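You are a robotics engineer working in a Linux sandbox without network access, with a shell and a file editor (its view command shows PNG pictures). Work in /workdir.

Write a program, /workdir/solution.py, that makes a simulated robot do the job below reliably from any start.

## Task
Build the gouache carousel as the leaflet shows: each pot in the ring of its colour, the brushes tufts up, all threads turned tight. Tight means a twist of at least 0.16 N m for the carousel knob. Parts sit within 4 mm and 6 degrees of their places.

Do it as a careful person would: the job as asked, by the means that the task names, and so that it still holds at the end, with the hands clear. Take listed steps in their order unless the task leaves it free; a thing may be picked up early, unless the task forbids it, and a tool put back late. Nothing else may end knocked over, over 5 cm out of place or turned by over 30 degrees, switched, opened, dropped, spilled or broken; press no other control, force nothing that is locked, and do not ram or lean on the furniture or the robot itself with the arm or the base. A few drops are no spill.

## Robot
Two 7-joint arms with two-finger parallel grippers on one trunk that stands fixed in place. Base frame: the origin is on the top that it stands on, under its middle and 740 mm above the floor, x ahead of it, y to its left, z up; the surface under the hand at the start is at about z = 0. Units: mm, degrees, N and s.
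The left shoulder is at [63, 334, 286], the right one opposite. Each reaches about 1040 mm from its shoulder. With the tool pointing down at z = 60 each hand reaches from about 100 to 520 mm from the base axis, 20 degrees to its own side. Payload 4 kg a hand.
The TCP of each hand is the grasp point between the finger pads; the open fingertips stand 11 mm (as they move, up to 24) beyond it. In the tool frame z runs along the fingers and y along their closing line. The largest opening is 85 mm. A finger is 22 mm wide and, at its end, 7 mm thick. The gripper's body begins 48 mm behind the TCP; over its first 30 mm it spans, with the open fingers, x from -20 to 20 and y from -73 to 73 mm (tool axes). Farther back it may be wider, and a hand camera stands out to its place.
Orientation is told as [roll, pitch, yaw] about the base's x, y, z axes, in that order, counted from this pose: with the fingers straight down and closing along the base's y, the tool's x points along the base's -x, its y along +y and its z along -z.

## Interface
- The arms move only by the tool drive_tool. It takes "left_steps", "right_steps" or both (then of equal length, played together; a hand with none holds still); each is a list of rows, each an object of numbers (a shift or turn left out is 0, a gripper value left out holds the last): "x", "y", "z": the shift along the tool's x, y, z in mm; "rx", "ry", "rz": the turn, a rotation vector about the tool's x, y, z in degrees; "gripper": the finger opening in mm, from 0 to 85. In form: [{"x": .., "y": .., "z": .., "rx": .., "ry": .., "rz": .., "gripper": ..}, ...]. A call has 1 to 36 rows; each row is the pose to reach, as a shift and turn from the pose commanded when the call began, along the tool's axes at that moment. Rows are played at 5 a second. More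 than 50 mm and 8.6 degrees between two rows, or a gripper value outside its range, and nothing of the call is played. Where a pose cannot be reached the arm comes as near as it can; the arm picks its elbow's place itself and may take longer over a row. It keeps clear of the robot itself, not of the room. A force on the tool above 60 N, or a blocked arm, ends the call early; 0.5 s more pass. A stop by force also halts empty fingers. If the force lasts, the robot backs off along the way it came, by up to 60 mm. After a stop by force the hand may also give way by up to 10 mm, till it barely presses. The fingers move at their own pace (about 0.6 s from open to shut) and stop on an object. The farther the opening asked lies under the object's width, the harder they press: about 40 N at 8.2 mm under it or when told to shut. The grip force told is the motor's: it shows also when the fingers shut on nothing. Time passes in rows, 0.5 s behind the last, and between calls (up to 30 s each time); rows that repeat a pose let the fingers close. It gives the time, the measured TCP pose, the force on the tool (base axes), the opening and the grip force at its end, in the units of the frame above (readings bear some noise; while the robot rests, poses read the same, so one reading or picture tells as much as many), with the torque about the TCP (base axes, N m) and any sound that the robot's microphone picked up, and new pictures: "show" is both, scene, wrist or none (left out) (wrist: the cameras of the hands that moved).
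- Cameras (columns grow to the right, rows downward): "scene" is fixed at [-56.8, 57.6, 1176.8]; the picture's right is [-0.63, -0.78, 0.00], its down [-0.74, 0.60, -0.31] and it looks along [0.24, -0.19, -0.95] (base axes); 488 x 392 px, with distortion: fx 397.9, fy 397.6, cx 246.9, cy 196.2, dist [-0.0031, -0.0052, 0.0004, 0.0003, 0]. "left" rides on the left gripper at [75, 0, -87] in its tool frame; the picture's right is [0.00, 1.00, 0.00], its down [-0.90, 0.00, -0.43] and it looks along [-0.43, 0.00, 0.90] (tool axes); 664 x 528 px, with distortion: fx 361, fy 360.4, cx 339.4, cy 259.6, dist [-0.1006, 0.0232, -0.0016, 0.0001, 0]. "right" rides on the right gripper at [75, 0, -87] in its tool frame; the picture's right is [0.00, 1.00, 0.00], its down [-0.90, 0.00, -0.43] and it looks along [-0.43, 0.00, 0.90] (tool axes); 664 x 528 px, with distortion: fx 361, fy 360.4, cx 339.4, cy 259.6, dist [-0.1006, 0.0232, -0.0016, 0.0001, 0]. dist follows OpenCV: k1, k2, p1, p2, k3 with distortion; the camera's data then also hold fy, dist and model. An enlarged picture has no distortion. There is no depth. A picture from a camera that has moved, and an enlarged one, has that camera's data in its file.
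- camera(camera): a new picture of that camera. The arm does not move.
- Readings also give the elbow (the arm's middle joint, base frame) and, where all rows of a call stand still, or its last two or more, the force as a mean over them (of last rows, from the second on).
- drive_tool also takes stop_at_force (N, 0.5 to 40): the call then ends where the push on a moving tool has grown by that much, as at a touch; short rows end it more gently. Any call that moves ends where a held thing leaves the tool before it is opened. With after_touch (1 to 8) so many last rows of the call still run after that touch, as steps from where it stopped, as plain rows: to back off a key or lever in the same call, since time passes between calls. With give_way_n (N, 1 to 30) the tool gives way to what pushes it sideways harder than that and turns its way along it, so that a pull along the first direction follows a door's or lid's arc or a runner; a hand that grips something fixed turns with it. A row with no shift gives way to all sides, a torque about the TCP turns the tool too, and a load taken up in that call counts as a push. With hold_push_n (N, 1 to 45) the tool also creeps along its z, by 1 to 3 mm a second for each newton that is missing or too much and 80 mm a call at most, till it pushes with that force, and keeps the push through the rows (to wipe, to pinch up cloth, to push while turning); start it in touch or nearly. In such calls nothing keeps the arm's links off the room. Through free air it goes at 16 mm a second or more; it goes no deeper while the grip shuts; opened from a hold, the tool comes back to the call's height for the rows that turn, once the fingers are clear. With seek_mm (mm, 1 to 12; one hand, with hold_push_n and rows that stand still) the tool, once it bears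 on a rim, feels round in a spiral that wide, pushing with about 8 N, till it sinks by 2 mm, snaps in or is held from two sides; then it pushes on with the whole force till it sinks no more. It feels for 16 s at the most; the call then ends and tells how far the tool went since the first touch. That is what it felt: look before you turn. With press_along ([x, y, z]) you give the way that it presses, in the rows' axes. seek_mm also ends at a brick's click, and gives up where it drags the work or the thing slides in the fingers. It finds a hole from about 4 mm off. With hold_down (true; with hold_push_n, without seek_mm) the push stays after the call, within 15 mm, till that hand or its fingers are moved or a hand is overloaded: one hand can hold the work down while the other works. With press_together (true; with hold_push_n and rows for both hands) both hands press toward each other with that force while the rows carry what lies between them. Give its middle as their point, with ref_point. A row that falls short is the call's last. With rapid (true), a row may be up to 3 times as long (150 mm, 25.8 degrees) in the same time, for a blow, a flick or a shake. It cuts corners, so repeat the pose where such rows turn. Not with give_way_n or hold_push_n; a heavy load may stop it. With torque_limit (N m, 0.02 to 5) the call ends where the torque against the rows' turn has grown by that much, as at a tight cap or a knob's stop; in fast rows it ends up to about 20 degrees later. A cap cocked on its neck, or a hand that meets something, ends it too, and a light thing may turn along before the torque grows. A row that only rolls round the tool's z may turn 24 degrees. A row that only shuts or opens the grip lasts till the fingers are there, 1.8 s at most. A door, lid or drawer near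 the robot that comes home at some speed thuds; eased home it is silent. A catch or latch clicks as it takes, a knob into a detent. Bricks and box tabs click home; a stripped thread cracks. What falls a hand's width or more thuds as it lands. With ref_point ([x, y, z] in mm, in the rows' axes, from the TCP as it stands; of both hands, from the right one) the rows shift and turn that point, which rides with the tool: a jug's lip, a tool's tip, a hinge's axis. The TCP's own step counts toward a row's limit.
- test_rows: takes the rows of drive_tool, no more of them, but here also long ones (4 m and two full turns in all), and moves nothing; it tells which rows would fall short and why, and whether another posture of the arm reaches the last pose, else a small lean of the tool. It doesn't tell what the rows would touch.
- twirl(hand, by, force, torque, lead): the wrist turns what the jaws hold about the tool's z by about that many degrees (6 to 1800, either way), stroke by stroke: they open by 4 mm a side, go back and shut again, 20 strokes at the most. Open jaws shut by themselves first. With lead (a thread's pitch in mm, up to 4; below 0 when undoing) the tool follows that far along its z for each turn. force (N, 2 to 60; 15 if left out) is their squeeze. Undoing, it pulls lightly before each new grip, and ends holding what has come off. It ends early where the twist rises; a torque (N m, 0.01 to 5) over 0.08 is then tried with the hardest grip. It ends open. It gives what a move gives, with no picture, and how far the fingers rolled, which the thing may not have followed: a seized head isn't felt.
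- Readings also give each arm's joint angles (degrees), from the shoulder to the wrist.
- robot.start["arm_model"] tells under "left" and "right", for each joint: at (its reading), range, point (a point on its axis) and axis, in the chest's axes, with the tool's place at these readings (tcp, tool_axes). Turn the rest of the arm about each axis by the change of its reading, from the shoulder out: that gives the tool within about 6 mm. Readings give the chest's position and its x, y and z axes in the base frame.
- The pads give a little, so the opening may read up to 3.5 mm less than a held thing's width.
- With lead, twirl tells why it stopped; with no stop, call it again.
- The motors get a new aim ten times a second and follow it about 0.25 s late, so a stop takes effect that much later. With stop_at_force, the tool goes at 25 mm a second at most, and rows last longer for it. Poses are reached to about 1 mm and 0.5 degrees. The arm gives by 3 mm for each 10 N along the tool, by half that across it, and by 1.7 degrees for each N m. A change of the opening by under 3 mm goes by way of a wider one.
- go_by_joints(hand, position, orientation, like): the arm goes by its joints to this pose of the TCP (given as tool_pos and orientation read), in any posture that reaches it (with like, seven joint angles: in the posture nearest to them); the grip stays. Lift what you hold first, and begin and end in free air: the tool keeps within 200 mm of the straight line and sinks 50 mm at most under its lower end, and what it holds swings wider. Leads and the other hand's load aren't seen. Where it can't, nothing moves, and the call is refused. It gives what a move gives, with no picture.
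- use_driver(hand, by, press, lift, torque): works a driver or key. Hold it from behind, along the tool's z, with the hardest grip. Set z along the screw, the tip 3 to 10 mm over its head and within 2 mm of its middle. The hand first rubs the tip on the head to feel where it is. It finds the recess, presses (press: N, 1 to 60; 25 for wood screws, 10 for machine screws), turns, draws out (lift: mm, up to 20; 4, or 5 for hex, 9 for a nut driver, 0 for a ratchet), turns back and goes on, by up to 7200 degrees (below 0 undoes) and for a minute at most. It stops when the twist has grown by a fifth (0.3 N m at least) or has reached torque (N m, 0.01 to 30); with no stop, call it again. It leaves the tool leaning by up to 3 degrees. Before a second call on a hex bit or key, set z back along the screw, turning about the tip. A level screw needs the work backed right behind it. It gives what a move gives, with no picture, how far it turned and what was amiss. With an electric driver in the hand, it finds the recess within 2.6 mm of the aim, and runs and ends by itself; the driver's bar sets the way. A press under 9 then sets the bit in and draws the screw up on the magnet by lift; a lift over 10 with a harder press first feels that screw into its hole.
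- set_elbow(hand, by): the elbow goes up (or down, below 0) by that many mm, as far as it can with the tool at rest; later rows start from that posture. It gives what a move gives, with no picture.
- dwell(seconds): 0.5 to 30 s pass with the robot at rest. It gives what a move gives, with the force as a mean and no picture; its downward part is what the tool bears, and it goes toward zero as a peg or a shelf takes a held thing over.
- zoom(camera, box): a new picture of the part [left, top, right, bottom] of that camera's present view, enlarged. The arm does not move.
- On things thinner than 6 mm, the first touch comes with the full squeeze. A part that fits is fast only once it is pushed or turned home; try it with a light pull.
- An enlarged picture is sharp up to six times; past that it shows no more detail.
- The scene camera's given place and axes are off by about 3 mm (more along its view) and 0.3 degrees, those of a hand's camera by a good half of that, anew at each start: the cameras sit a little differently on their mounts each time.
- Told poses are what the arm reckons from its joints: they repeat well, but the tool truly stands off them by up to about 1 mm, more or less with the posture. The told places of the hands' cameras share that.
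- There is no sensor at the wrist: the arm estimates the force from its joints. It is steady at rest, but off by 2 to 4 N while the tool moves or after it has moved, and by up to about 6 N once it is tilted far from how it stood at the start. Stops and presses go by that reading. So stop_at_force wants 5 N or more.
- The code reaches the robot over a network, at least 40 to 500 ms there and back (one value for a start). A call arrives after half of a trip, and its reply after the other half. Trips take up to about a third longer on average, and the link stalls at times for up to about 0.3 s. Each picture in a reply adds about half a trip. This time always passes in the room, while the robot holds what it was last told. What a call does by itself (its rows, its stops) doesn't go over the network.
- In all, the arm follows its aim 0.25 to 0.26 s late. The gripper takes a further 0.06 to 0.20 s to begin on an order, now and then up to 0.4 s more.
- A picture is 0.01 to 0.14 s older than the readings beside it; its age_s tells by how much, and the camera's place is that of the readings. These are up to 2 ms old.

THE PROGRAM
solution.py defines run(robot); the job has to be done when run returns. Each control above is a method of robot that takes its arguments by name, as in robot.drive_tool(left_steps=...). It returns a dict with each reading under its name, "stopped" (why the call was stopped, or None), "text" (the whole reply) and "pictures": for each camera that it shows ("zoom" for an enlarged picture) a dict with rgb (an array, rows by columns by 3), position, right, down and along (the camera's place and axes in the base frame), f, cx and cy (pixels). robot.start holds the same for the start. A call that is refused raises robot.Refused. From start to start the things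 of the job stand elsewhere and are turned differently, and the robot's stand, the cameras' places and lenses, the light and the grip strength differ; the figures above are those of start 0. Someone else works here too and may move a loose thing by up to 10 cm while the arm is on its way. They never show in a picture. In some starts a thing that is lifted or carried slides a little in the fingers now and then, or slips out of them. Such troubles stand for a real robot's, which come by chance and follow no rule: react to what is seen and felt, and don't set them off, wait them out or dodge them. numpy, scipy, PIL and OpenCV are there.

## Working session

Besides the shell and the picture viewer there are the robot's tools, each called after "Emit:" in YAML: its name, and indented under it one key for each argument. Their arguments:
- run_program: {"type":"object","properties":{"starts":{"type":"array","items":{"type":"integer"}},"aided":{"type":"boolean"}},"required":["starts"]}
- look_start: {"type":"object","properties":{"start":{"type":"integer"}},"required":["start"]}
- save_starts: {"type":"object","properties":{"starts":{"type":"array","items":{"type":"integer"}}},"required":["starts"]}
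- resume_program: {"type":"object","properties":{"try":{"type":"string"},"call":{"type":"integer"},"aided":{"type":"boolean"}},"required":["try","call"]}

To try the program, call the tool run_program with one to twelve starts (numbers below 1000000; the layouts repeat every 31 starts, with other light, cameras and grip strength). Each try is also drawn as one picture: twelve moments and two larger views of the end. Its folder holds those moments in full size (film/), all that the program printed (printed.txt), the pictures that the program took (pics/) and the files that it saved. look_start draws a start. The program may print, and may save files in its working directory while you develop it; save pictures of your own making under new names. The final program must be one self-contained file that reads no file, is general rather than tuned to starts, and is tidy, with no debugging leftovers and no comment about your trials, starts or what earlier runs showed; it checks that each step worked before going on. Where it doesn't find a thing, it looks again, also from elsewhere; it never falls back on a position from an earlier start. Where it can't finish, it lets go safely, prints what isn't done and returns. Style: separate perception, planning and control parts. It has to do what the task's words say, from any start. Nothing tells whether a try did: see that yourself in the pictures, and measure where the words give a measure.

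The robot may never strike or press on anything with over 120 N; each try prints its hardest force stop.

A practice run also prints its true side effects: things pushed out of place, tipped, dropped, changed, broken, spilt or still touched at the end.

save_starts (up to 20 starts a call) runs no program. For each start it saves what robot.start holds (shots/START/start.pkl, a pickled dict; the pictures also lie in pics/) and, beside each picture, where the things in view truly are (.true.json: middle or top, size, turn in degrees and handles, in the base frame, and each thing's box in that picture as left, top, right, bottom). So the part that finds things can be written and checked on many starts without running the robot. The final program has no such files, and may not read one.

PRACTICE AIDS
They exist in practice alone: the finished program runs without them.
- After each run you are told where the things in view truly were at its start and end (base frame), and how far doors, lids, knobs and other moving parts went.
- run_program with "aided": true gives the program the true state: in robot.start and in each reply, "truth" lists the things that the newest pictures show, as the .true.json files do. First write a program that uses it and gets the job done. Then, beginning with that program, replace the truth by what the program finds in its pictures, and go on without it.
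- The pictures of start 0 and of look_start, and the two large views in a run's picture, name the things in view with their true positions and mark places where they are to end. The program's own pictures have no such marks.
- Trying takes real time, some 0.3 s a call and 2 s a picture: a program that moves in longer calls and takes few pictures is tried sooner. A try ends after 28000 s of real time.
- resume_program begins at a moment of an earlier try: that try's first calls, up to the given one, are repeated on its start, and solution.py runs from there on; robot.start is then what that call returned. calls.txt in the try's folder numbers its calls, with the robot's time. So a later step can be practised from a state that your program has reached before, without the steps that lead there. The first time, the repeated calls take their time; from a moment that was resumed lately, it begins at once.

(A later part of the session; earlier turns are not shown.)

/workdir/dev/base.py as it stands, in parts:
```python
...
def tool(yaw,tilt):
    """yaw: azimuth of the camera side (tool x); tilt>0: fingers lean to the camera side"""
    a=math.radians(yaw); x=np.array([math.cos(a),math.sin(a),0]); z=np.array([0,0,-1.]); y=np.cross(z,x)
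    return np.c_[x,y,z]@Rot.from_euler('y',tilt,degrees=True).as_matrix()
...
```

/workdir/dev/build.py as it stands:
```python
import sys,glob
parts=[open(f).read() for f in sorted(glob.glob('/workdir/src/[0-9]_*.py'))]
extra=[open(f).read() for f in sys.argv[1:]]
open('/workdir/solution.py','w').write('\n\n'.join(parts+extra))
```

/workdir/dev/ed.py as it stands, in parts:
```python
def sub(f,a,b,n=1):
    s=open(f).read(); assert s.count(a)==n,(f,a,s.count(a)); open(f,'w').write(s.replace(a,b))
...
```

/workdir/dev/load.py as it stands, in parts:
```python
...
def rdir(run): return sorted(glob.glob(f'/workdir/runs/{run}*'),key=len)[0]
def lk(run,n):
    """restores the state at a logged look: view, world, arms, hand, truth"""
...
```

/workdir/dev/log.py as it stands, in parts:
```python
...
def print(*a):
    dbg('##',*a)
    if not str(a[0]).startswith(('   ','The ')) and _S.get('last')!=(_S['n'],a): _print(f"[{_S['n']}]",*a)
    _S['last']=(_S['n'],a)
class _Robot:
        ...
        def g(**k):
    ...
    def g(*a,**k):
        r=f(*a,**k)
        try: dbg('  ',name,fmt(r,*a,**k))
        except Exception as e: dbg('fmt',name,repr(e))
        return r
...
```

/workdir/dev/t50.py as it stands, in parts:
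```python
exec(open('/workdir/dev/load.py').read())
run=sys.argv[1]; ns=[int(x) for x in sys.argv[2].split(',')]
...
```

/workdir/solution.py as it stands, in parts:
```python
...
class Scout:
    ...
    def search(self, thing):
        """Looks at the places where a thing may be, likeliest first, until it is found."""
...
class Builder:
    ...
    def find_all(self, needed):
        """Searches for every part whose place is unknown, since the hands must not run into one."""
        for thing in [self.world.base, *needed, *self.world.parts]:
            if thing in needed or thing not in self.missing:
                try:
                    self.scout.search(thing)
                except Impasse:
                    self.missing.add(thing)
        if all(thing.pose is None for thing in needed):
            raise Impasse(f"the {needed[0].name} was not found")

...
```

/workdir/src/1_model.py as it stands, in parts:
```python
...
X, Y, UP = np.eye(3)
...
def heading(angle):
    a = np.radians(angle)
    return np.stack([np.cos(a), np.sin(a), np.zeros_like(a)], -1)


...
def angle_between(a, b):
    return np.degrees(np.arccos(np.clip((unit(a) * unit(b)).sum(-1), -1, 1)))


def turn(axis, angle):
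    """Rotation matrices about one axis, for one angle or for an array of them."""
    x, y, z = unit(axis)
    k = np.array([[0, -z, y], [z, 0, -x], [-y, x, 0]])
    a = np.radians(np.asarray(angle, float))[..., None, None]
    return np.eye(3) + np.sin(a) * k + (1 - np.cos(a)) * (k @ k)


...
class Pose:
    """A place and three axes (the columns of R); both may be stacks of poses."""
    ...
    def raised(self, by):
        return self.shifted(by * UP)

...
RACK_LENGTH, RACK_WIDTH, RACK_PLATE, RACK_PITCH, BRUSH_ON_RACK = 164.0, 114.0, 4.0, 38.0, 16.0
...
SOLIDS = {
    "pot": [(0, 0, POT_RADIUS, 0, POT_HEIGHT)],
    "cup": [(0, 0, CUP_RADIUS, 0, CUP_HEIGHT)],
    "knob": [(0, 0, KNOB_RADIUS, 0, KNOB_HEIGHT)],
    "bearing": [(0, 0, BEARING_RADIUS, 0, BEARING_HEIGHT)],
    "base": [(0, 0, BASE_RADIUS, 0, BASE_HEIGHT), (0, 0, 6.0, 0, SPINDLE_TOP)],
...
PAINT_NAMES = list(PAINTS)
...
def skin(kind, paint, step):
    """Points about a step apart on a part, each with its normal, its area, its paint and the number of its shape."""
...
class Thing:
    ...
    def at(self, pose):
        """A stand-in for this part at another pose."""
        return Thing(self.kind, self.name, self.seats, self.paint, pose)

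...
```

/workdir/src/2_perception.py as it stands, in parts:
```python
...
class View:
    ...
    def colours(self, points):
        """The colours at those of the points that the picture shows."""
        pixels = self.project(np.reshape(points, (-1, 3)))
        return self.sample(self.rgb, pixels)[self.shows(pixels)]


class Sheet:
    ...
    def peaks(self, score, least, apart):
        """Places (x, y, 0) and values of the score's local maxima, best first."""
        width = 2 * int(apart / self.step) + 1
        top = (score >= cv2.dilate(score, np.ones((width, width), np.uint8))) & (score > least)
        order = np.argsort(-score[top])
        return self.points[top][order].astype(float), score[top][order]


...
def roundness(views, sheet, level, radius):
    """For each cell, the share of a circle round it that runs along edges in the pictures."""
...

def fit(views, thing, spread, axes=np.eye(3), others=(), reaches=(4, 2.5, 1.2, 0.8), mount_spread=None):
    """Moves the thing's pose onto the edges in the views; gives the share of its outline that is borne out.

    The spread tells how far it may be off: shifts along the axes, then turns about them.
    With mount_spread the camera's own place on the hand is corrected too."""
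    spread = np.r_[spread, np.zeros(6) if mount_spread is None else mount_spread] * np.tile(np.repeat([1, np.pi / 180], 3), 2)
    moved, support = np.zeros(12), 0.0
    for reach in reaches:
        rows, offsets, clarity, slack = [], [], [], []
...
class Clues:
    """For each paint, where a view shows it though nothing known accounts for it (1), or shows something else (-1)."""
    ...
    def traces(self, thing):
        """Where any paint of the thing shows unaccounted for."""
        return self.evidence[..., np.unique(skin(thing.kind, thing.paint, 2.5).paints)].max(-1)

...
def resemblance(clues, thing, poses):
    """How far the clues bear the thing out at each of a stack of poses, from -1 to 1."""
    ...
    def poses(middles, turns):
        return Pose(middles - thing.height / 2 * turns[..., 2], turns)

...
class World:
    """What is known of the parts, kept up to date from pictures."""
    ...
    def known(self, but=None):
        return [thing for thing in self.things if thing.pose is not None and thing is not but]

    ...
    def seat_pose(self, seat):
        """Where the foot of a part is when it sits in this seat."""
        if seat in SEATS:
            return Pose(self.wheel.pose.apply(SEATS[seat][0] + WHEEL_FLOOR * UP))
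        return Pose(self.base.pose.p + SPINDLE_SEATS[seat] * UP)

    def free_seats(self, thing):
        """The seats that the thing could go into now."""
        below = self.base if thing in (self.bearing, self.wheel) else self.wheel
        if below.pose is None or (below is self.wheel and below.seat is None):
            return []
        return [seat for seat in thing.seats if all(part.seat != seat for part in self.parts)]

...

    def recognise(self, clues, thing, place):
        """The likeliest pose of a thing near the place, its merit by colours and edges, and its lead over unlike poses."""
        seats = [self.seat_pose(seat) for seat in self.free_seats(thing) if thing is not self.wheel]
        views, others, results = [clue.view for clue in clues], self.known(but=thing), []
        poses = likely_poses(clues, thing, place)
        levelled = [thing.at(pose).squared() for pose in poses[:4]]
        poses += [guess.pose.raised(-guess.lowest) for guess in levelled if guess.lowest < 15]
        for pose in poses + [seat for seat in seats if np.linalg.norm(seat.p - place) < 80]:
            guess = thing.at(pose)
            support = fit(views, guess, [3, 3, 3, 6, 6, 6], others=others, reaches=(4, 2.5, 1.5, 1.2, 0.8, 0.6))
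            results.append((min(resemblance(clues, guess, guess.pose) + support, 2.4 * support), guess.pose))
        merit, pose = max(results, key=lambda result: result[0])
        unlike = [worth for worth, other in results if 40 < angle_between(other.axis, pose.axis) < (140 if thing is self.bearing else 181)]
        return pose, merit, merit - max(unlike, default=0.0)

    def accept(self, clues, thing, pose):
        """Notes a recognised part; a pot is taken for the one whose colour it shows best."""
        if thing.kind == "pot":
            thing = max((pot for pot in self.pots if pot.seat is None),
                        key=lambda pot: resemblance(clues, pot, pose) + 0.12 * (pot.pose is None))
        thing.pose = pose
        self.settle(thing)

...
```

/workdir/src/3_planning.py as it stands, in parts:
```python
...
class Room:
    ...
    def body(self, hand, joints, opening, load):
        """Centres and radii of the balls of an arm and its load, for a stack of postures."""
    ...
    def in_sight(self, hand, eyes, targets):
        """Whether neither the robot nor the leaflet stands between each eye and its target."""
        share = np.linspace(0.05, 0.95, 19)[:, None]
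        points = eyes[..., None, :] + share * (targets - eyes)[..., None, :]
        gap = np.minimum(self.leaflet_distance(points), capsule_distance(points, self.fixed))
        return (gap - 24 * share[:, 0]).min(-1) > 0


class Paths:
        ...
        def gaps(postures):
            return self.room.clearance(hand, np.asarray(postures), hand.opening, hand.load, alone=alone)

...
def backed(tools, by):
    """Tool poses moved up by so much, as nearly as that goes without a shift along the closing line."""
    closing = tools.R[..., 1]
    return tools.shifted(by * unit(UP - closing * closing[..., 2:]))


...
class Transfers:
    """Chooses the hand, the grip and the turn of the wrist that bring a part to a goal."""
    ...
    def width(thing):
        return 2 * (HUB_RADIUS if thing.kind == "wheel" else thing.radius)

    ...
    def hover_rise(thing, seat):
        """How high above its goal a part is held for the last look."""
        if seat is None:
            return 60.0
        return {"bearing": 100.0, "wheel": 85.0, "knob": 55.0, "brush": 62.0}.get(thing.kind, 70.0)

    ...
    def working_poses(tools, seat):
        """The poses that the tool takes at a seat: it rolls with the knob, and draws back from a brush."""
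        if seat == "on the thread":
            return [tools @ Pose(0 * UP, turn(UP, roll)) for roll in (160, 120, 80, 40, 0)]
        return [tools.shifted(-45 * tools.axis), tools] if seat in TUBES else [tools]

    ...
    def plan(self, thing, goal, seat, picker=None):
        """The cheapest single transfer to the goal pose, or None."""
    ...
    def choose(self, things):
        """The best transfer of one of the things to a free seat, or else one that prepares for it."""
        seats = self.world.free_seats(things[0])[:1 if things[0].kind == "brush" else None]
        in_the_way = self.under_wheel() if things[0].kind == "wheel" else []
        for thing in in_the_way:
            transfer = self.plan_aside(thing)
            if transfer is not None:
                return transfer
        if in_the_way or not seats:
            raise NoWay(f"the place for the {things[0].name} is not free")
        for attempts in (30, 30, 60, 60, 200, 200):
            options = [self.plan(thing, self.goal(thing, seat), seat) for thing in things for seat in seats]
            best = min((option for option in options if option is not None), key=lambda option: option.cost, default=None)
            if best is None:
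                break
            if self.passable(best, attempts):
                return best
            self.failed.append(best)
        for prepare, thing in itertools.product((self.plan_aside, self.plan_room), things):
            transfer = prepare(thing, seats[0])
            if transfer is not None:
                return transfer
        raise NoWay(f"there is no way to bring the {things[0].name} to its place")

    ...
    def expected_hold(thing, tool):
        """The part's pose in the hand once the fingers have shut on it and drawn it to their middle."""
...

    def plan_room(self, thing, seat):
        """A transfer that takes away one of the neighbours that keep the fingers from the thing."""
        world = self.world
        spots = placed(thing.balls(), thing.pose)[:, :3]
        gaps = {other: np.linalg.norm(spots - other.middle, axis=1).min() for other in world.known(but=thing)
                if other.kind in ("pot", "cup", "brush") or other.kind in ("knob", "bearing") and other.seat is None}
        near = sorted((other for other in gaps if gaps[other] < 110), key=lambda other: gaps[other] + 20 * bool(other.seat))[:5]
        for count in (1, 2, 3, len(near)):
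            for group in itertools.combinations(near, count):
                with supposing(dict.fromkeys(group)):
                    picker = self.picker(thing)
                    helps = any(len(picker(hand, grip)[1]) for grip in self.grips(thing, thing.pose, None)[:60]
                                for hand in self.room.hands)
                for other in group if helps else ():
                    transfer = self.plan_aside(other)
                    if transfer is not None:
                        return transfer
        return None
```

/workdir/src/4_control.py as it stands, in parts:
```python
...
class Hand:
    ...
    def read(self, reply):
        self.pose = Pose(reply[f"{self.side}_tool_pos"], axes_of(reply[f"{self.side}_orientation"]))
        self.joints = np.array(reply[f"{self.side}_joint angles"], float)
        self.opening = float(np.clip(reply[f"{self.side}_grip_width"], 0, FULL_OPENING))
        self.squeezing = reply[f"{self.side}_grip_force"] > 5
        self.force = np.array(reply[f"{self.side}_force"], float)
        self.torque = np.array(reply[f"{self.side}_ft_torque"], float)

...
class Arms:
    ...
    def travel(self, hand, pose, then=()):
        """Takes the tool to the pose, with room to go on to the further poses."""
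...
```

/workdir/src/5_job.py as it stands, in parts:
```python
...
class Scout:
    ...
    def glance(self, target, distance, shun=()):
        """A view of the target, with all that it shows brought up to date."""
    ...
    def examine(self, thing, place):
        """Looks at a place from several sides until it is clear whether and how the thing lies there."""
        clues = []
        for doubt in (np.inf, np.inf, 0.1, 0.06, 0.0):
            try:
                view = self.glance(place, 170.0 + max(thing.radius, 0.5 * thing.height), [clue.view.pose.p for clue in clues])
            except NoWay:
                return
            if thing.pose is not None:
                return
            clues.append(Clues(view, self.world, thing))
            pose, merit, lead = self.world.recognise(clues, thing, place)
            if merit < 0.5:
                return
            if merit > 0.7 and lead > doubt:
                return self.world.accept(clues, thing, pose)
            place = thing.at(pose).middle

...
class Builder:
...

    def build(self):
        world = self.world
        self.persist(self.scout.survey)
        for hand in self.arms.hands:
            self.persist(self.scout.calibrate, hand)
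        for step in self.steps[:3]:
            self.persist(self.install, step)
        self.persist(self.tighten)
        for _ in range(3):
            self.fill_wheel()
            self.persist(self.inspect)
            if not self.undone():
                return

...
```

View /workdir/view/x.png

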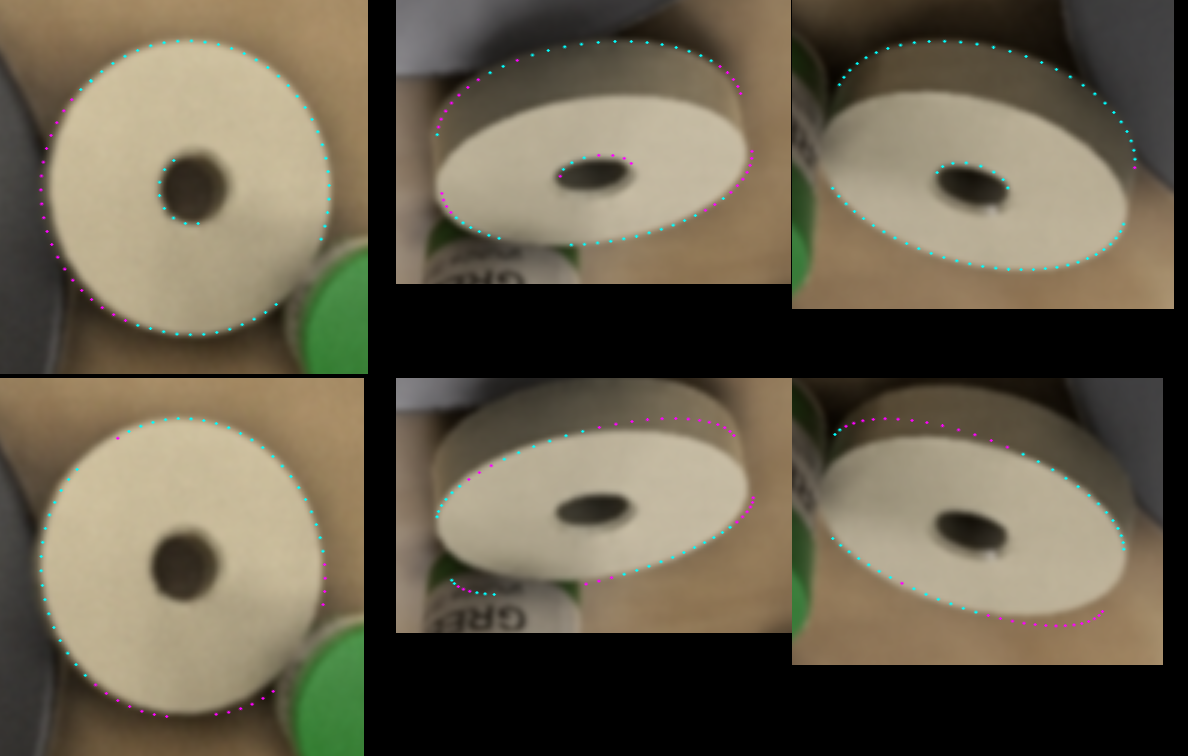

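```bash
cd /workdir && cp -r src src_v4 && grep -l "recognise" dev/*.py; ls runs | sed 's/_start.*//' | uniq -c | tail -12; grep -c recognise runs/01[89]_*/log.txt runs/02*_*/log.txt; cat dev/ed.py
```

```text
dev/ev.py
dev/log.py
dev/t25.py
dev/t33.py
dev/t50.py
     10 010
      2 011
      4 012
      1 013
      4 014
      4 015
      8 016
      8 017
      4 018
      4 019
      4 020
      4 021
runs/018_start17/log.txt:18
runs/018_start27/log.txt:18
runs/018_start28/log.txt:15
runs/018_start30/log.txt:18
runs/019_start14/log.txt:10
runs/019_start19/log.txt:12
runs/019_start2/log.txt:12
runs/019_start9/log.txt:12
runs/020_start11/log.txt:6
runs/020_start14/log.txt:186
runs/020_start20/log.txt:15
runs/020_start5/log.txt:12
runs/021_start11/log.txt:18
runs/021_start2/log.txt:3
runs/021_start24/log.txt:10
runs/021_start6/log.txt:18
def sub(f,a,b,n=1):
    s=open(f).read(); assert s.count(a)==n,(f,a,s.count(a)); open(f,'w').write(s.replace(a,b))
M,P,L,C,J=('/workdir/src/'+x for x in ('1_model.py','2_perception.py','3_planning.py','4_control.py','5_job.py'))
```

```bash
cd /workdir && cat > /tmp/e.py <<'EOF'
exec(open('/workdir/dev/ed.py').read())
sub(P,'''        for pose in poses + [seat for seat in seats if np.linalg.norm(seat.p - place) < 80]:
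            guess = thing.at(pose)
            support = fit(views, guess, [3, 3, 3, 6, 6, 6], others=others, reaches=(4, 2.5, 1.5, 1.2, 0.8, 0.6))
            results.append((min(resemblance(clues, guess, guess.pose) + support, 2.4 * support), guess.pose))
        merit, pose = max(results, key=lambda result: result[0])
        unlike = [worth for worth, other in results if 40 < angle_between(other.axis, pose.axis) < (140 if thing is self.bearing else 181)]
        return pose, merit, merit - max(unlike, default=0.0)
''','''        poses += [seat for seat in seats if np.linalg.norm(seat.p - place) < 80]

        def judge(pose):
            guess = thing.at(pose)
            support = fit(views, guess, [3, 3, 3, 6, 6, 6], others=others, reaches=(4, 2.5, 1.5, 1.2, 0.8, 0.6))
            merit = min(resemblance(clues, guess, guess.pose) + support, 2.4 * support)
            return merit, guess.pose

        results, random = [judge(pose) for pose in poses], np.random.default_rng(0)
        merit, pose = max(results, key=lambda result: result[0])
        for _ in range(16 * (merit > 0.5)):
            tilt = turn(random.normal(0, 1, 3), random.normal(0, 300 / max(thing.radius, thing.height / 2)))
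            middle = thing.at(pose).middle
            results.append(judge(Pose(middle + random.normal(0, 3, 3) + tilt @ (pose.p - middle), tilt @ pose.R)))
            merit, pose = max(results, key=lambda result: result[0])
        widest = 140 if thing is self.bearing else 181
        unlike = [worth for worth, other in results if 40 < angle_between(other.axis, pose.axis) < widest]
        return pose, merit, merit - max(unlike, default=0.0)
''')
sub(P,'''        views, others, results = [clue.view for clue in clues], self.known(but=thing), []
''','''        views, others = [clue.view for clue in clues], self.known(but=thing)
''')
EOF
python3 /tmp/e.py
cat > dev/t51.py <<'EOF'
exec(open('/workdir/dev/load.py').read())
import re
src=open('/workdir/src_v4/2_perception.py').read(); a=src.index('    def recognise'); b=src.index('    def accept'); exec('class Old:\n'+src[a:b])
for run in sys.argv[1:]:
    seq=[]
    for l in open(f'{rdir(run)}/log.txt'):
        m=re.match(r'\[(\d+) .*recognise (.*) n(\d) at \[([^\]]*)\].*merit (\S+)',l)
        if not m: continue
        n,name,k,pl,me=int(m[1]),m[2],int(m[3]),np.array(m[4].split(),float),float(m[5])
        seq=seq[:k-1]+[n]
        if k<3 or me<0.6: continue
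        S=[lk(run,x) for x in seq]; W=S[-1][1]; th=[t for t in W.things if t.name==name and t.pose is None]
        if not th: continue
        th=th[0]; cl=[Clues(s[0],W,th) for s in S]; o=[]
        for f in (Old.recognise,World.recognise):
            t0=time.time(); p,me,le=f(W,cl,th,pl); g=th.at(p)
            tr=sorted(S[-1][4],key=lambda x:np.linalg.norm(x['centre']-g.middle))[0]
            o.append(f"d {(g.middle-tr['centre']).round(1)} tilt {angle_between(p.axis,UP):.0f}/{tr.get('tilt')} m {me:.2f} l {le:.2f} {time.time()-t0:.1f}s")
        print(run[:3]+run[9:],n,name[:9],*o,sep=' | ',flush=True)
EOF
export OMP_NUM_THREADS=1; (python3 dev/t51.py 018_start17 018_start27 018_start28 018_start30 019_start14 019_start19 019_start2 > /tmp/a.txt 2>&1 &  python3 dev/t51.py 019_start9 020_start11 020_start20 020_start5 021_start11 021_start2 021_start24 021_start6 > /tmp/b.txt 2>&1; wait); cat /tmp/a.txt /tmp/b.txt
```

```text
01817 | 125 | wheel | d [-0.3 -0.6  0.4] tilt 0/0 m 1.25 l 1.11 11.4s | d [-0.3 -0.6  0.4] tilt 0/0 m 1.25 l 1.11 14.5s
01817 | 170 | knob | d [-58.9 -23.3  -0.8] tilt 90/0 m 1.27 l 0.42 2.2s | d [-58.8 -23.3  -0.9] tilt 90/0 m 1.27 l 0.43 3.4s
01817 | 251 | rinsing c | d [-0.7 -0.7 -1.3] tilt 1/0 m 1.20 l 0.28 3.3s | d [-0.7 -0.7 -1.3] tilt 1/0 m 1.20 l 0.28 3.2s
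01817 | 265 | rinsing c | d [-0.1 -1.  -1.1] tilt 3/0 m 1.23 l 0.26 2.6s | d [-0.  -0.  -0.2] tilt 0/0 m 1.33 l 0.37 3.7s
01817 | 351 | orange po | d [-0.2 -0.2 -0.2] tilt 62/63 m 1.14 l 0.44 2.1s | d [-0.2 -0.2 -0.2] tilt 62/63 m 1.15 l 0.45 2.9s
01817 | 398 | gold pot | d [-0.1 -0.6 -0.7] tilt 89/88 m 1.18 l 0.31 2.1s | d [ 0.2 -0.3 -0.8] tilt 89/88 m 1.24 l 0.37 3.6s
01827 | 67 | bearing r | d [ 0.3 -0.3  0. ] tilt 180/0 m 1.54 l 1.54 1.5s | d [ 0.3 -0.3  0. ] tilt 180/0 m 1.54 l 1.54 2.6s
01827 | 105 | rinsing c | d [ 0.  -0.1  0.2] tilt 0/0 m 1.40 l 0.25 2.5s | d [ 0.  -0.1  0.2] tilt 0/0 m 1.40 l 0.25 3.2s
01827 | 203 | knob | d [-38.8  50.8  -2.1] tilt 178/0 m 1.15 l 0.35 1.6s | d [-38.8  50.8  -2.1] tilt 178/0 m 1.15 l 0.35 2.4s
01827 | 321 | rinsing c | d [ 0.1 -0.2  0.1] tilt 0/0 m 1.17 l 0.32 2.3s | d [ 0.1 -0.2  0.2] tilt 0/0 m 1.17 l 0.32 3.2s
01827 | 407 | lemon pot | d [ 0.1  0.3 -0.2] tilt 1/0 m 1.42 l 0.82 1.7s | d [ 0.1  0.3 -0.3] tilt 1/0 m 1.42 l 0.82 2.6s
01827 | 559 | black pot | d [-0.1 -0.2  0.1] tilt 1/0 m 1.38 l 0.56 2.0s | d [-0.2 -0.1  0.1] tilt 1/0 m 1.39 l 0.56 3.0s
01828 | 87 | rinsing c | d [-0.8  0.  -0.4] tilt 0/0 m 1.35 l 0.25 2.2s | d [-0.7  0.  -0.4] tilt 0/0 m 1.36 l 0.25 2.9s
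01828 | 155 | knob | d [-17.4  35.3  -0.9] tilt 90/0 m 1.30 l 0.44 2.3s | d [-17.3  35.4  -0.8] tilt 90/0 m 1.30 l 0.44 3.7s
01828 | 282 | scarlet p | d [ 0.3  0.  -0.1] tilt 0/0 m 1.12 l 0.78 2.3s | d [ 0.3  0.1 -0.1] tilt 1/0 m 1.14 l 0.79 3.6s
01828 | 307 | orange po | d [-0.5  0.2  0. ] tilt 1/0 m 1.34 l 0.73 2.1s | d [-0.5  0.2 -0. ] tilt 1/0 m 1.35 l 0.74 3.2s
01828 | 419 | cobalt po | d [-0.9  0.5 -0.1] tilt 2/0 m 1.36 l 0.73 2.2s | d [-0.9  0.5 -0.1] tilt 1/0 m 1.37 l 0.74 3.1s
01830 | 67 | bearing r | d [-0.4  0.5 -0.1] tilt 180/180 m 1.26 l 1.26 2.3s | d [-0.4  0.5 -0.1] tilt 180/180 m 1.26 l 1.26 3.4s
01830 | 126 | white pot | d [ -0.  -43.9  -0.3] tilt 2/0 m 1.25 l 0.18 2.1s | d [ -0.  -43.9  -0.3] tilt 2/0 m 1.25 l 0.18 3.1s
01830 | 339 | lemon pot | d [0.1 0.5 0. ] tilt 1/0 m 1.37 l 0.74 1.8s | d [0.1 0.5 0. ] tilt 1/0 m 1.37 l 0.74 2.6s
01830 | 398 | cobalt po | d [ 1.1  1.  -0. ] tilt 1/0 m 1.34 l 0.68 1.7s | d [ 1.1  1.1 -0.1] tilt 1/0 m 1.35 l 0.70 2.4s
01830 | 525 | umber pot | d [-0.7  0.6 -0.5] tilt 87/88 m 1.21 l 0.27 1.6s | d [-0.4  0.5 -0.1] tilt 88/88 m 1.23 l 0.30 2.5s
01830 | 588 | green pot | d [ 0.4  0.5 -0.6] tilt 1/0 m 1.36 l 0.68 1.7s | d [ 0.4  0.5 -0.6] tilt 1/0 m 1.36 l 0.68 2.5s
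01914 | 86 | rinsing c | d [ 0.1 -0.8  0.3] tilt 0/0 m 1.31 l 0.29 2.4s | d [ 0.1 -0.8  0.3] tilt 0/0 m 1.33 l 0.31 3.1s
01914 | 130 | wheel | d [ 0.9 -0.9  0.2] tilt 23/23 m 0.92 l 0.80 6.9s | d [ 0.2 -0.6 -0.2] tilt 23/23 m 0.92 l 0.80 10.7s
01914 | 140 | wheel | d [ 0.3 -0.6 -0.2] tilt 23/23 m 1.04 l 0.94 7.6s | d [ 0.3 -0.6 -0.2] tilt 23/23 m 1.04 l 0.94 11.8s
01919 | 56 | bearing r | d [-0.5 -0.4  0.4] tilt 0/0 m 1.37 l 1.37 1.5s | d [-0.5 -0.4  0.4] tilt 0/0 m 1.37 l 1.37 2.4s
01919 | 318 | gold pot | d [ 0.1  0.2 -1. ] tilt 90/88 m 1.36 l 0.37 1.7s | d [ 0.1  0.2 -1. ] tilt 90/88 m 1.38 l 0.39 2.4s
01919 | 574 | brush | d [-45.5 206.2 -37.7] tilt 97/0 m 1.33 l 0.58 1.6s | d [-45.5 206.2 -37.7] tilt 97/0 m 1.33 l 0.58 2.6s
01919 | 597 | brush | d [-64.6 214.8 -36.2] tilt 84/0 m 1.35 l 0.58 1.6s | d [-64.6 214.8 -36.2] tilt 84/0 m 1.35 l 0.58 2.5s
0192 | 121 | wheel | d [ 0.7  0.2 -0.1] tilt 0/0 m 1.30 l 1.23 7.0s | d [ 0.7  0.2 -0.1] tilt 0/0 m 1.30 l 1.23 10.4s
0192 | 170 | knob | d [  2.1 -66.2  -0. ] tilt 89/0 m 1.39 l 0.54 1.6s | d [  2.1 -66.2  -0. ] tilt 89/0 m 1.39 l 0.54 2.2s
0192 | 214 | knob | d [-25.7  37.6  -3. ] tilt 1/0 m 1.47 l 0.45 1.7s | d [-25.7  37.6  -3. ] tilt 1/0 m 1.47 l 0.45 2.2s
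0192 | 618 | brush | d [ 43.9 163.1 -46. ] tilt 90/0 m 1.49 l 0.57 1.7s | d [ 43.9 163.2 -45.9] tilt 90/0 m 1.49 l 0.57 2.6s
0199 | 94 | wheel | d [-1.  -0.   0.1] tilt 0/0 m 1.25 l 1.18 9.6s | d [-1.  -0.   0.1] tilt 0/0 m 1.25 l 1.18 14.4s
0199 | 118 | wheel | d [-0.9  0.6  0. ] tilt 0/0 m 1.26 l 1.16 9.1s | d [-0.9  0.6  0. ] tilt 0/0 m 1.26 l 1.16 13.5s
0199 | 220 | rinsing c | d [-0.  -0.1  0.4] tilt 0/0 m 1.30 l 0.20 3.4s | d [-0.  -0.1  0.4] tilt 0/0 m 1.30 l 0.20 4.3s
0199 | 576 | brush | d [ 12.7 160.  -45.5] tilt 90/0 m 1.34 l 0.57 2.1s | d [ 12.7 160.  -45.5] tilt 90/0 m 1.35 l 0.57 3.3s
02011 | 68 | bearing r | d [-0.3  0.4 -0.6] tilt 179/180 m 1.31 l 1.31 2.3s | d [-0.3  0.4 -0.6] tilt 179/180 m 1.32 l 1.32 4.1s
02011 | 379 | violet po | d [ 0.   0.9 -0.5] tilt 3/0 m 1.07 l 0.58 1.9s | d [ 0.8  0.3 -0.4] tilt 2/0 m 1.11 l 0.62 2.9s
02020 | 120 | wheel | d [ 0.6 -0.4  0.1] tilt 0/0 m 1.28 l 1.15 9.8s | d [ 0.6 -0.4  0.1] tilt 0/0 m 1.28 l 1.15 13.2s
02020 | 494 | brush | d [ 69.8  78.8 -45.4] tilt 90/0 m 1.30 l 0.51 1.4s | d [ 69.9  78.8 -45.4] tilt 90/0 m 1.31 l 0.52 2.6s
02020 | 529 | brush | d [ 29.2  31.3 -41.4] tilt 94/0 m 1.13 l 0.58 1.7s | d [ 29.6  30.8 -41.4] tilt 94/0 m 1.16 l 0.61 3.7s
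02020 | 601 | brush | d [ 74.3  76.6 -45.3] tilt 90/0 m 1.38 l 0.34 2.1s | d [ 74.4  76.6 -45.3] tilt 90/0 m 1.38 l 0.35 3.7s
02020 | 623 | brush | d [ -8.4 108.8 -45. ] tilt 91/0 m 1.41 l 0.56 1.8s | d [ -8.5 108.8 -45. ] tilt 91/0 m 1.42 l 0.57 2.7s
0205 | 208 | rinsing c | d [-0.3 -0.   0.6] tilt 1/0 m 1.30 l 0.23 2.5s | d [ 0.3 -0.2 -0.2] tilt 0/0 m 1.30 l 0.23 2.7s
0205 | 528 | brush | d [-27.9 205.3 -36.2] tilt 98/0 m 1.22 l 0.56 1.8s | d [-27.9 205.3 -36.2] tilt 98/0 m 1.22 l 0.56 4.4s
0205 | 555 | brush | d [ 74.8 -83.5 -11. ] tilt 90/90 m 1.15 l 0.50 2.1s | d [ 75.1 -83.3 -11.1] tilt 90/90 m 1.15 l 0.50 3.0s
0205 | 580 | brush | d [-33.3 -33.3  18.3] tilt 72/0 m 1.15 l 0.44 1.7s | d [-33.3 -33.3  18.4] tilt 72/0 m 1.16 l 0.45 2.7s
02111 | 66 | bearing r | d [-2.   0.4  3.3] tilt 152/164 m 1.09 l 1.09 1.8s | d [-0.2 -0.2 -0.7] tilt 164/164 m 1.23 l 1.23 2.5s
02111 | 87 | bearing r | d [-1.9  1.2  4.5] tilt 28/164 m 1.00 l 1.00 1.9s | d [-0.1  0.2  0.2] tilt 16/164 m 1.29 l 1.29 3.1s
02111 | 110 | bearing r | d [-0.   0.2 -0.3] tilt 16/164 m 1.38 l 1.38 1.7s | d [-0.   0.3 -0.3] tilt 16/164 m 1.39 l 1.39 2.3s
02111 | 120 | violet po | d [ 0.1  0.8 -0.1] tilt 1/0 m 1.43 l 0.73 1.6s | d [0.5 0.6 0.1] tilt 1/0 m 1.45 l 0.75 2.4s
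02111 | 142 | bearing r | d [-1.9  0.7  3.2] tilt 153/164 m 1.13 l 1.13 1.7s | d [ 0.1  0.3 -0. ] tilt 164/164 m 1.30 l 1.30 2.3s
02111 | 153 | green pot | d [0.  0.3 0. ] tilt 1/0 m 1.35 l 0.73 1.6s | d [ 0.1  0.1 -0. ] tilt 1/0 m 1.37 l 0.74 2.3s
0212 | 143 | knob | d [ 0.1 -0.8 50.2] tilt 0/0 m 1.56 l 0.72 1.6s | d [ 0.1 -0.7 50.2] tilt 0/0 m 1.57 l 0.73 3.0s
02124 | 70 | bearing r | d [-0.2  0.2 -0. ] tilt 1/0 m 1.23 l 1.23 1.6s | d [-0.2  0.2 -0.1] tilt 1/0 m 1.25 l 1.25 2.9s
02124 | 319 | lemon pot | d [ 0.1 -0.6  0.1] tilt 63/64 m 1.07 l 0.51 1.9s | d [ 0.  -0.5  0. ] tilt 64/64 m 1.07 l 0.52 2.6s
02124 | 642 | brush | d [104.4 248.8 -46.3] tilt 90/0 m 1.50 l 0.58 1.7s | d [104.4 248.8 -46.3] tilt 90/0 m 1.50 l 0.59 2.7s
0216 | 124 | wheel | d [-0.3  0.5 -0. ] tilt 0/0 m 1.13 l 1.08 7.5s | d [-0.3  0.5 -0. ] tilt 0/0 m 1.13 l 1.08 9.8s
0216 | 148 | knob | d [-76.9 -28.1   9.1] tilt 146/0 m 1.33 l 0.42 1.7s | d [-76.9 -28.1   9.1] tilt 146/0 m 1.33 l 0.42 2.1s
0216 | 269 | rinsing c | d [-0.9  0.  -0.3] tilt 0/0 m 0.88 l 0.30 2.3s | d [-0.9  0.  -0.3] tilt 0/0 m 0.89 l 0.31 2.9s
0216 | 330 | gold pot | d [-0.3 -0.4 -0.3] tilt 1/0 m 1.26 l 0.71 1.5s | d [-0.3 -0.4 -0.3] tilt 1/0 m 1.26 l 0.71 2.3s
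0216 | 358 | gold pot | d [-0.1  0.8 -0.7] tilt 1/0 m 1.04 l 0.71 1.8s | d [-0.   0.8 -0.7] tilt 1/0 m 1.04 l 0.71 2.6s
0216 | 627 | brush | d [  4.3  94.4 -46.2] tilt 90/0 m 1.31 l 0.46 1.7s | d [  4.3  94.4 -46.2] tilt 90/0 m 1.31 l 0.46 2.6s
```

```bash
cd /workdir && cat > /tmp/e.py <<'EOF'
exec(open('/workdir/dev/ed.py').read())
sub(J,'''        for thing in [self.world.base, *needed, *self.world.parts]:
            if thing in needed or thing not in self.missing:
                try:
                    self.scout.search(thing)
                except Impasse:
                    self.missing.add(thing)
''','''        self.missing -= set(needed)
        for thing in [self.world.base, *needed, *self.world.parts] * 3:
            if thing not in self.missing:
                try:
                    self.scout.search(thing)
                except Impasse:
                    self.missing.add(thing)
''')
EOF
python3 /tmp/e.py; python3 dev/build.py; python3 -m pyflakes solution.py 2>&1 | head; python3 - <<'EOF'
import ast,re,collections
s=open('/workdir/solution.py').read(); t=ast.parse(s)
names=collections.Counter(re.findall(r'[A-Za-z_]\w*',s))
print('once:',[n for n in ({x.name for x in ast.walk(t) if isinstance(x,(ast.FunctionDef,ast.ClassDef))}|{x.id for x in ast.walk(t) if isinstance(x,ast.Name) and isinstance(x.ctx,ast.Store)}|{x.attr for x in ast.walk(t) if isinstance(x,ast.Attribute) and isinstance(x.ctx,ast.Store)}) if names[n]==1])
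for f in ast.walk(t):
    if isinstance(f,ast.FunctionDef):
        st={x.id for x in ast.walk(f) if isinstance(x,ast.Name) and isinstance(x.ctx,ast.Store)}|{a.arg for a in f.args.args}
        ld={x.id for x in ast.walk(f) if isinstance(x,ast.Name) and isinstance(x.ctx,ast.Load)}
        u=st-ld-{'_'}
        if u: print(f.name,u)
print(collections.Counter((len(l)-1)//5*5+5 for l in s.split('\n') if len(l)>115))
EOF
grep -n '.\{121,\}' src/*.py | wc -l
```

```text
python3.13: No module named pyflakes
once: ['__matmul__', '__getitem__']
sample {'self'}
link_balls {'self'}
arm_capsules {'self'}
body {'self'}
in_sight {'hand'}
plan_room {'seat'}
build {'world'}
measure_hold {'self'}
Counter({120: 39, 125: 15, 130: 13, 135: 4, 140: 2, 145: 1})
35
```

```bash
cd /workdir && grep -n '.\{121,\}' src/*.py | sed 's/^src\/\(.\)[a-z_]*.py/\1/'; grep -n "in_sight" src/*.py
```

```text
1:161:    "knob": [(0, 0, 18.2, 32, "top"), (0, 0, 18.2, KNOB_NECK, "foot"), (0, 0, 12.3, 0, "foot"), (0, 0, 14.5, 36, "crown")],
1:193:    "brush": [(0, 0, [(4.5, 0, None), (4.5, BRUSH_HANDLE, "steel"), (3.7, 152, "umber"), (4.4, 160, "umber"), (1, 179, None)])],
1:223:                rings.append(([x, y, z0 + share * (z1 - z0)] + radius * out, ((z1 - z0) * out + (r0 - r1) * UP) / length,
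2:24:        self.coarse_places = self.pose.p + self.coarse_rays * self.pose.p[2] / np.maximum(-self.coarse_rays[..., 2:], 1e-3)
2:33:                  & (np.abs(warmth - 0.6) < 0.4) & (np.abs(red - green - 0.38 * warmth) < 0.09) & (colours[..., 0] < 250))
2:233:    offsets = steps[2:-2][best] + 0.25 * (after - before) / np.maximum(2 * at - before - after, abs(after - before) + 1e-9)
2:243:    spread = np.r_[spread, np.zeros(6) if mount_spread is None else mount_spread] * np.tile(np.repeat([1, np.pi / 180], 3), 2)
2:430:    lights = [(level * (WOOD / WOOD[1]) ** bounce, cost) for level, bounce, cost in ((1, 0, 0), (0.75, 0.25, 0.5), (0.6, 0.5, 3))]
2:432:               np.min([paint_misfit(colours / light, name, 0.2) + cost for light, cost in lights], 0) for name in PAINT_NAMES]
2:481:        traces, own = (cv2.GaussianBlur(np.float32(np.maximum(image, 0)), (0, 0), width) for image in (self.traces(thing), own))
2:486:        return self.view.pose.p + self.view.coarse_rays[rows, columns] * (self.depth[rows, columns, None] - min(thing.radius, 20))
2:491:    points, normals, areas, paints, _ = skin(thing.kind, thing.paint, {"wheel": 14.0, "base": 12.0}.get(thing.kind, 5.0))
2:532:        new_turns = Rotation.from_rotvec((steps / lever * random.normal(0, 1, (count, 20, 3))).reshape(-1, 3)).as_matrix()
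2:540:        if all(np.linalg.norm(middles[i] - middles[j]) + lever * np.linalg.norm(turns[i, :, 2] - turns[j, :, 2]) > 4 for j in chosen):
2:656:            if np.abs([along, across - slot, level - BRUSH_ON_RACK]).max() < 8 and angle_between(brush.pose.axis, self.rack.pose.R[:, 0]) < 5:
2:697:                        and all(np.linalg.norm(guess.middle - other.middle) > 25 for other in self.known(but=self.rack))):
2:700:        racked = [brush for brush in self.brushes if brush.pose is not None and abs(brush.pose.p[2] - BRUSH_ON_RACK) < 1]
2:707:        """The likeliest pose of a thing near the place, its merit by colours and edges, and its lead over unlike poses."""
2:745:        if angle_between(thing.pose.axis, square.pose.axis) < (2 if thing.kind in ("brush", "wheel") else 6) and abs(square.lowest) < 3:
2:778:            yield from sheet.peaks(roundness([view], sheet, level + SOLIDS[body.kind][0][4], body.radius), 0.3, 60)[0][:2]
2:798:        return any(fit([view], self.knob.at(self.knob.pose.raised(rise)), [1, 1, 3, 2, 2, 0]) > 0.42 for rise in (0, 4, 8))
3:293:            angles = begins + np.sign(sweep) * (lead + np.linspace(0, arc, 2 + int(arc / 60))) if arc > 0 else np.zeros(0)
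3:295:            places = np.vstack([np.linspace(a, b, 2 + int(np.linalg.norm(b - a) / 260))[1:] for a, b in zip(corners, corners[1:])])
3:331:        bearing, reach, level = (a.ravel() for a in np.meshgrid(np.arange(-75, 76, 15.0), [270, 380, 520], [330, 450, 560]))
3:479:        stages = [backed(tools, rise) for rise in ((0, self.NEAR_RISE, 70, self.LOOK_RISE) if picking else (0, hover / 2, hover))]
3:539:            hand.joints, hand.opening, hand.load = above, self.width(thing), (thing, self.expected_hold(thing, transfer.pick))
3:558:            best = min((option for option in options if option is not None), key=lambda option: option.cost, default=None)
3:634:                 for spot in spots[:6] for axis in heading(np.arange(0, 360, 60.0)) if thing.kind not in ("wheel", "bearing")]
3:646:                        not thing.upright and thing.kind != "brush" and self.plan(thing, Pose(thing.middle * [1, 1, 0]), None)):
3:656:        near = sorted((other for other in gaps if gaps[other] < 110), key=lambda other: gaps[other] + 20 * bool(other.seat))[:5]
5:60:            hunches = [thing.at(world.seat_pose(seat)).middle for seat in world.free_seats(thing)] + [thing.last_seen * [1, 1, 0] + 30 * UP]
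5:89:                view = self.glance(place, 170.0 + max(thing.radius, 0.5 * thing.height), [clue.view.pose.p for clue in clues])
5:152:        self.steps = [[world.bearing], [world.wheel], [world.knob], world.cups, *([pot] for pot in world.pots), world.brushes]
5:380:        self.arms.travel(hand, tool.raised(Transfers.hover_rise(knob, knob.seat)), then=self.transfers.working_poses(tool, knob.seat))
5:392:        left = [f"the {thing.name} is not in its place" for thing in world.parts if thing.seat is None and thing is not world.base]
src/3_planning.py:200:    def in_sight(self, hand, eyes, targets):
src/3_planning.py:353:        good = np.flatnonzero((gap > self.TRAVEL_GAP + 6) & self.room.in_sight(hand, eyes, target))
```

```bash
cd /workdir && cp -r src src_v5 && cat > /tmp/e.py <<'EOF'
exec(open('/workdir/dev/ed.py').read())
sub(M,'''(0, 0, 12.3, 0, "foot"), (0, 0, 14.5, 36, "crown")],''','''(0, 0, 12.3, 0, "foot"),
             (0, 0, 14.5, 36, "crown")],''')
sub(M,'''(4.4, 160, "umber"), (1, 179, None)])],''','''(4.4, 160, "umber"),
                      (1, 179, None)])],''')
sub(M,'''                rings.append(([x, y, z0 + share * (z1 - z0)] + radius * out, ((z1 - z0) * out + (r0 - r1) * UP) / length,
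''','''                rings.append(([x, y, z0 + share * (z1 - z0)] + radius * out,
                              ((z1 - z0) * out + (r0 - r1) * UP) / length,
''')
sub(P,'''        self.coarse_places = self.pose.p + self.coarse_rays * self.pose.p[2] / np.maximum(-self.coarse_rays[..., 2:], 1e-3)
''','''        descent = np.maximum(-self.coarse_rays[..., 2:], 1e-3)
        self.coarse_places = self.pose.p + self.coarse_rays * self.pose.p[2] / descent
''')
sub(P,'''(np.abs(red - green - 0.38 * warmth) < 0.09) & (colours[..., 0] < 250))''','''(np.abs(red - green - 0.38 * warmth) < 0.09)
                  & (colours[..., 0] < 250))''')
sub(P,'''    offsets = steps[2:-2][best] + 0.25 * (after - before) / np.maximum(2 * at - before - after, abs(after - before) + 1e-9)
''','''    curvature = np.maximum(2 * at - before - after, abs(after - before) + 1e-9)
    offsets = steps[2:-2][best] + 0.25 * (after - before) / curvature
''')
sub(P,'''    spread = np.r_[spread, np.zeros(6) if mount_spread is None else mount_spread] * np.tile(np.repeat([1, np.pi / 180], 3), 2)
''','''    spread = np.r_[spread, mount_spread] * np.tile(np.repeat([1, np.pi / 180], 3), 2)
''')
sub(P,'''reaches=(4, 2.5, 1.2, 0.8), mount_spread=None):''','''reaches=(4, 2.5, 1.2, 0.8), mount_spread=(0,) * 6):''')
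sub(P,'''** bounce, cost) for level, bounce, cost in ((1''','''** bounce, cost)
              for level, bounce, cost in ((1''')
sub(P,'''for light, cost in lights], 0) for name in PAINT_NAMES]''','''for light, cost in lights], 0)
               for name in PAINT_NAMES]''')
sub(P,'''(0, 0), width) for image in (self.traces(thing), own))''','''(0, 0), width)
                       for image in (self.traces(thing), own))''')
sub(P,'''        return self.view.pose.p + self.view.coarse_rays[rows, columns] * (self.depth[rows, columns, None] - min(thing.radius, 20))
''','''        distances = self.depth[rows, columns, None] - min(thing.radius, 20)
        return self.view.pose.p + self.view.coarse_rays[rows, columns] * distances
''')
sub(P,'''    points, normals, areas, paints, _ = skin(thing.kind, thing.paint, {"wheel": 14.0, "base": 12.0}.get(thing.kind, 5.0))
''','''    step = {"wheel": 14.0, "base": 12.0}.get(thing.kind, 5.0)
    points, normals, areas, paints, _ = skin(thing.kind, thing.paint, step)
''')
sub(P,'''        new_turns = Rotation.from_rotvec((steps / lever * random.normal(0, 1, (count, 20, 3))).reshape(-1, 3)).as_matrix()
        new_turns = new_turns.reshape(count, 20, 3, 3) @ turns[:, None]
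''','''        twists = Rotation.from_rotvec((steps / lever * random.normal(0, 1, (count, 20, 3))).reshape(-1, 3))
        new_turns = twists.as_matrix().reshape(count, 20, 3, 3) @ turns[:, None]
''')
sub(P,'''turns[j, :, 2]) > 4 for j in chosen):''','''turns[j, :, 2]) > 4
               for j in chosen):''')
sub(P,'''            if np.abs([along, across - slot, level - BRUSH_ON_RACK]).max() < 8 and angle_between(brush.pose.axis, self.rack.pose.R[:, 0]) < 5:
''','''            in_slot = np.abs([along, across - slot, level - BRUSH_ON_RACK]).max() < 8
            if in_slot and angle_between(brush.pose.axis, self.rack.pose.R[:, 0]) < 5:
''')
sub(P,'''> 25 for other in self.known(but=self.rack))):''','''> 25
                                for other in self.known(but=self.rack))):''')
sub(P,'''        racked = [brush for brush in self.brushes if brush.pose is not None and abs(brush.pose.p[2] - BRUSH_ON_RACK) < 1]''','''        racked = [brush for brush in self.brushes
                  if brush.pose is not None and abs(brush.pose.p[2] - BRUSH_ON_RACK) < 1]''')
sub(P,'''"""The likeliest pose of a thing near the place, its merit by colours and edges, and its lead over unlike poses."""''','''"""A thing's likeliest pose near the place, its merit by colours and edges, and its lead over unlike poses."""''')
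sub(P,'''        if angle_between(thing.pose.axis, square.pose.axis) < (2 if thing.kind in ("brush", "wheel") else 6) and abs(square.lowest) < 3:
''','''        play = 2 if thing.kind in ("brush", "wheel") else 6
        if angle_between(thing.pose.axis, square.pose.axis) < play and abs(square.lowest) < 3:
''')
sub(P,'''            yield from sheet.peaks(roundness([view], sheet, level + SOLIDS[body.kind][0][4], body.radius), 0.3, 60)[0][:2]
''','''            score = roundness([view], sheet, level + SOLIDS[body.kind][0][4], body.radius)
            yield from sheet.peaks(score, 0.3, 60)[0][:2]
''')
sub(P,'''[1, 1, 3, 2, 2, 0]) > 0.42 for rise in (0, 4, 8))''','''[1, 1, 3, 2, 2, 0]) > 0.42
                   for rise in (0, 4, 8))''')
sub(L,'''            angles = begins + np.sign(sweep) * (lead + np.linspace(0, arc, 2 + int(arc / 60))) if arc > 0 else np.zeros(0)
''','''            angles = begins + np.sign(sweep) * (lead + np.linspace(0, arc, 2 + int(arc / 60) if arc > 0 else 0))
''')
sub(L,'''/ 260))[1:] for a, b in zip(corners, corners[1:])])''','''/ 260))[1:]
                                for a, b in zip(corners, corners[1:])])''')
sub(L,'''        bearing, reach, level = (a.ravel() for a in np.meshgrid(np.arange(-75, 76, 15.0), [270, 380, 520], [330, 450, 560]))
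''','''        bearing, reach, level = (a.ravel() for a in np.meshgrid(
            np.arange(-75, 76, 15.0), [270, 380, 520], [330, 450, 560]))
''')
sub(L,'''        stages = [backed(tools, rise) for rise in ((0, self.NEAR_RISE, 70, self.LOOK_RISE) if picking else (0, hover / 2, hover))]
        stages[:1] = self.working_poses(tools, seat)
''','''        rises = (self.NEAR_RISE, 70, self.LOOK_RISE) if picking else (hover / 2, hover)
        stages = self.working_poses(tools, seat) + [backed(tools, rise) for rise in rises]
''')
sub(L,'''            hand.joints, hand.opening, hand.load = above, self.width(thing), (thing, self.expected_hold(thing, transfer.pick))
''','''            hand.joints, hand.opening = above, self.width(thing)
            hand.load = (thing, self.expected_hold(thing, transfer.pick))
''')
sub(L,'''            best = min((option for option in options if option is not None), key=lambda option: option.cost, default=None)
''','''            best = min(filter(None, options), key=lambda option: option.cost, default=None)
''')
sub(L,'''heading(np.arange(0, 360, 60.0)) if thing.kind not in ("wheel", "bearing")]''','''heading(np.arange(0, 360, 60.0))
                 if thing.kind not in ("wheel", "bearing")]''')
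sub(L,'''                        not thing.upright and thing.kind != "brush" and self.plan(thing, Pose(thing.middle * [1, 1, 0]), None)):''','''                        not thing.upright and thing.kind != "brush"
                        and self.plan(thing, Pose(thing.middle * [1, 1, 0]), None)):''')
sub(L,'''        near = sorted((other for other in gaps if gaps[other] < 110), key=lambda other: gaps[other] + 20 * bool(other.seat))[:5]
''','''        near = sorted((other for other in gaps if gaps[other] < 110),
                      key=lambda other: gaps[other] + 20 * bool(other.seat))[:5]
''')
sub(L,'def in_sight(self, hand, eyes, targets)','def in_sight(self, eyes, targets)')
sub(L,'self.room.in_sight(hand, eyes, target)','self.room.in_sight(eyes, target)')
sub(L,'''        for prepare, thing in itertools.product((self.plan_aside, self.plan_room), things):
            transfer = prepare(thing, seats[0])
''','''        for prepare, thing in itertools.product((functools.partial(self.plan_aside, seat=seats[0]), self.plan_room), things):
            transfer = prepare(thing)
''')
sub(L,'''        for prepare, thing in itertools.product((functools.partial(self.plan_aside, seat=seats[0]), self.plan_room), things):
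''','''        set_anew = functools.partial(self.plan_aside, seat=seats[0])
        for prepare, thing in itertools.product((set_anew, self.plan_room), things):
''')
sub(L,'def plan_room(self, thing, seat)','def plan_room(self, thing)')
sub(J,'''            hunches = [thing.at(world.seat_pose(seat)).middle for seat in world.free_seats(thing)] + [thing.last_seen * [1, 1, 0] + 30 * UP]
''','''            hunches = [thing.at(world.seat_pose(seat)).middle for seat in world.free_seats(thing)]
            hunches.append(thing.last_seen * [1, 1, 0] + 30 * UP)
''')
sub(J,'''        clues = []
        for doubt in''','''        clues, distance = [], 170.0 + max(thing.radius, 0.5 * thing.height)
        for doubt in''')
sub(J,'''self.glance(place, 170.0 + max(thing.radius, 0.5 * thing.height), [clue''','''self.glance(place, distance, [clue''')
sub(J,'''world.cups, *([pot] for pot in world.pots), world.brushes]''','''world.cups,
                      *([pot] for pot in world.pots), world.brushes]''')
sub(J,'''        self.arms.travel(hand, tool.raised(Transfers.hover_rise(knob, knob.seat)), then=self.transfers.working_poses(tool, knob.seat))
''','''        self.arms.travel(hand, tool.raised(Transfers.hover_rise(knob, knob.seat)),
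                         then=self.transfers.working_poses(tool, knob.seat))
''')
sub(J,'''for thing in world.parts if thing.seat is None and thing is not world.base]''','''for thing in world.parts
                if thing.seat is None and thing is not world.base]''')
sub(J,'''    def build(self):
        world = self.world
''','''    def build(self):
''')
EOF
python3 /tmp/e.py && grep -n '.\{121,\}' src/*.py; python3 dev/build.py && python3 -c "import solution" && OMP_NUM_THREADS=1 timeout 400 python3 dev/t13.py 3 | tail -25
```

```text
3 bea:l23 tur*:l5 cob*:l3 umb*:l1 gre*:r10/12 whe:l11 kno:r6 cup:r14 cup:r15/12 sca:r24/24 ora:r9 gol:r17/12 lem:r8 tur:l10 cob:l6 vio:r24/24 ros:r46/36 whi:l32/24 bla:l13 umb:l5 gre:r26/24 bru:r44/80 bru:r85/65 bru:r87/65 {'hops': 105, 'len': 6566, 'over': 1843, 'in': 808, 'off': 0} 20 s
```

```bash
cd /workdir && python3 dev/build.py dev/log.py dev/chaos_end.py && df -h /workdir | tail -1
```

```text
/dev/vda        252G  8.1G   74G  10% /
```

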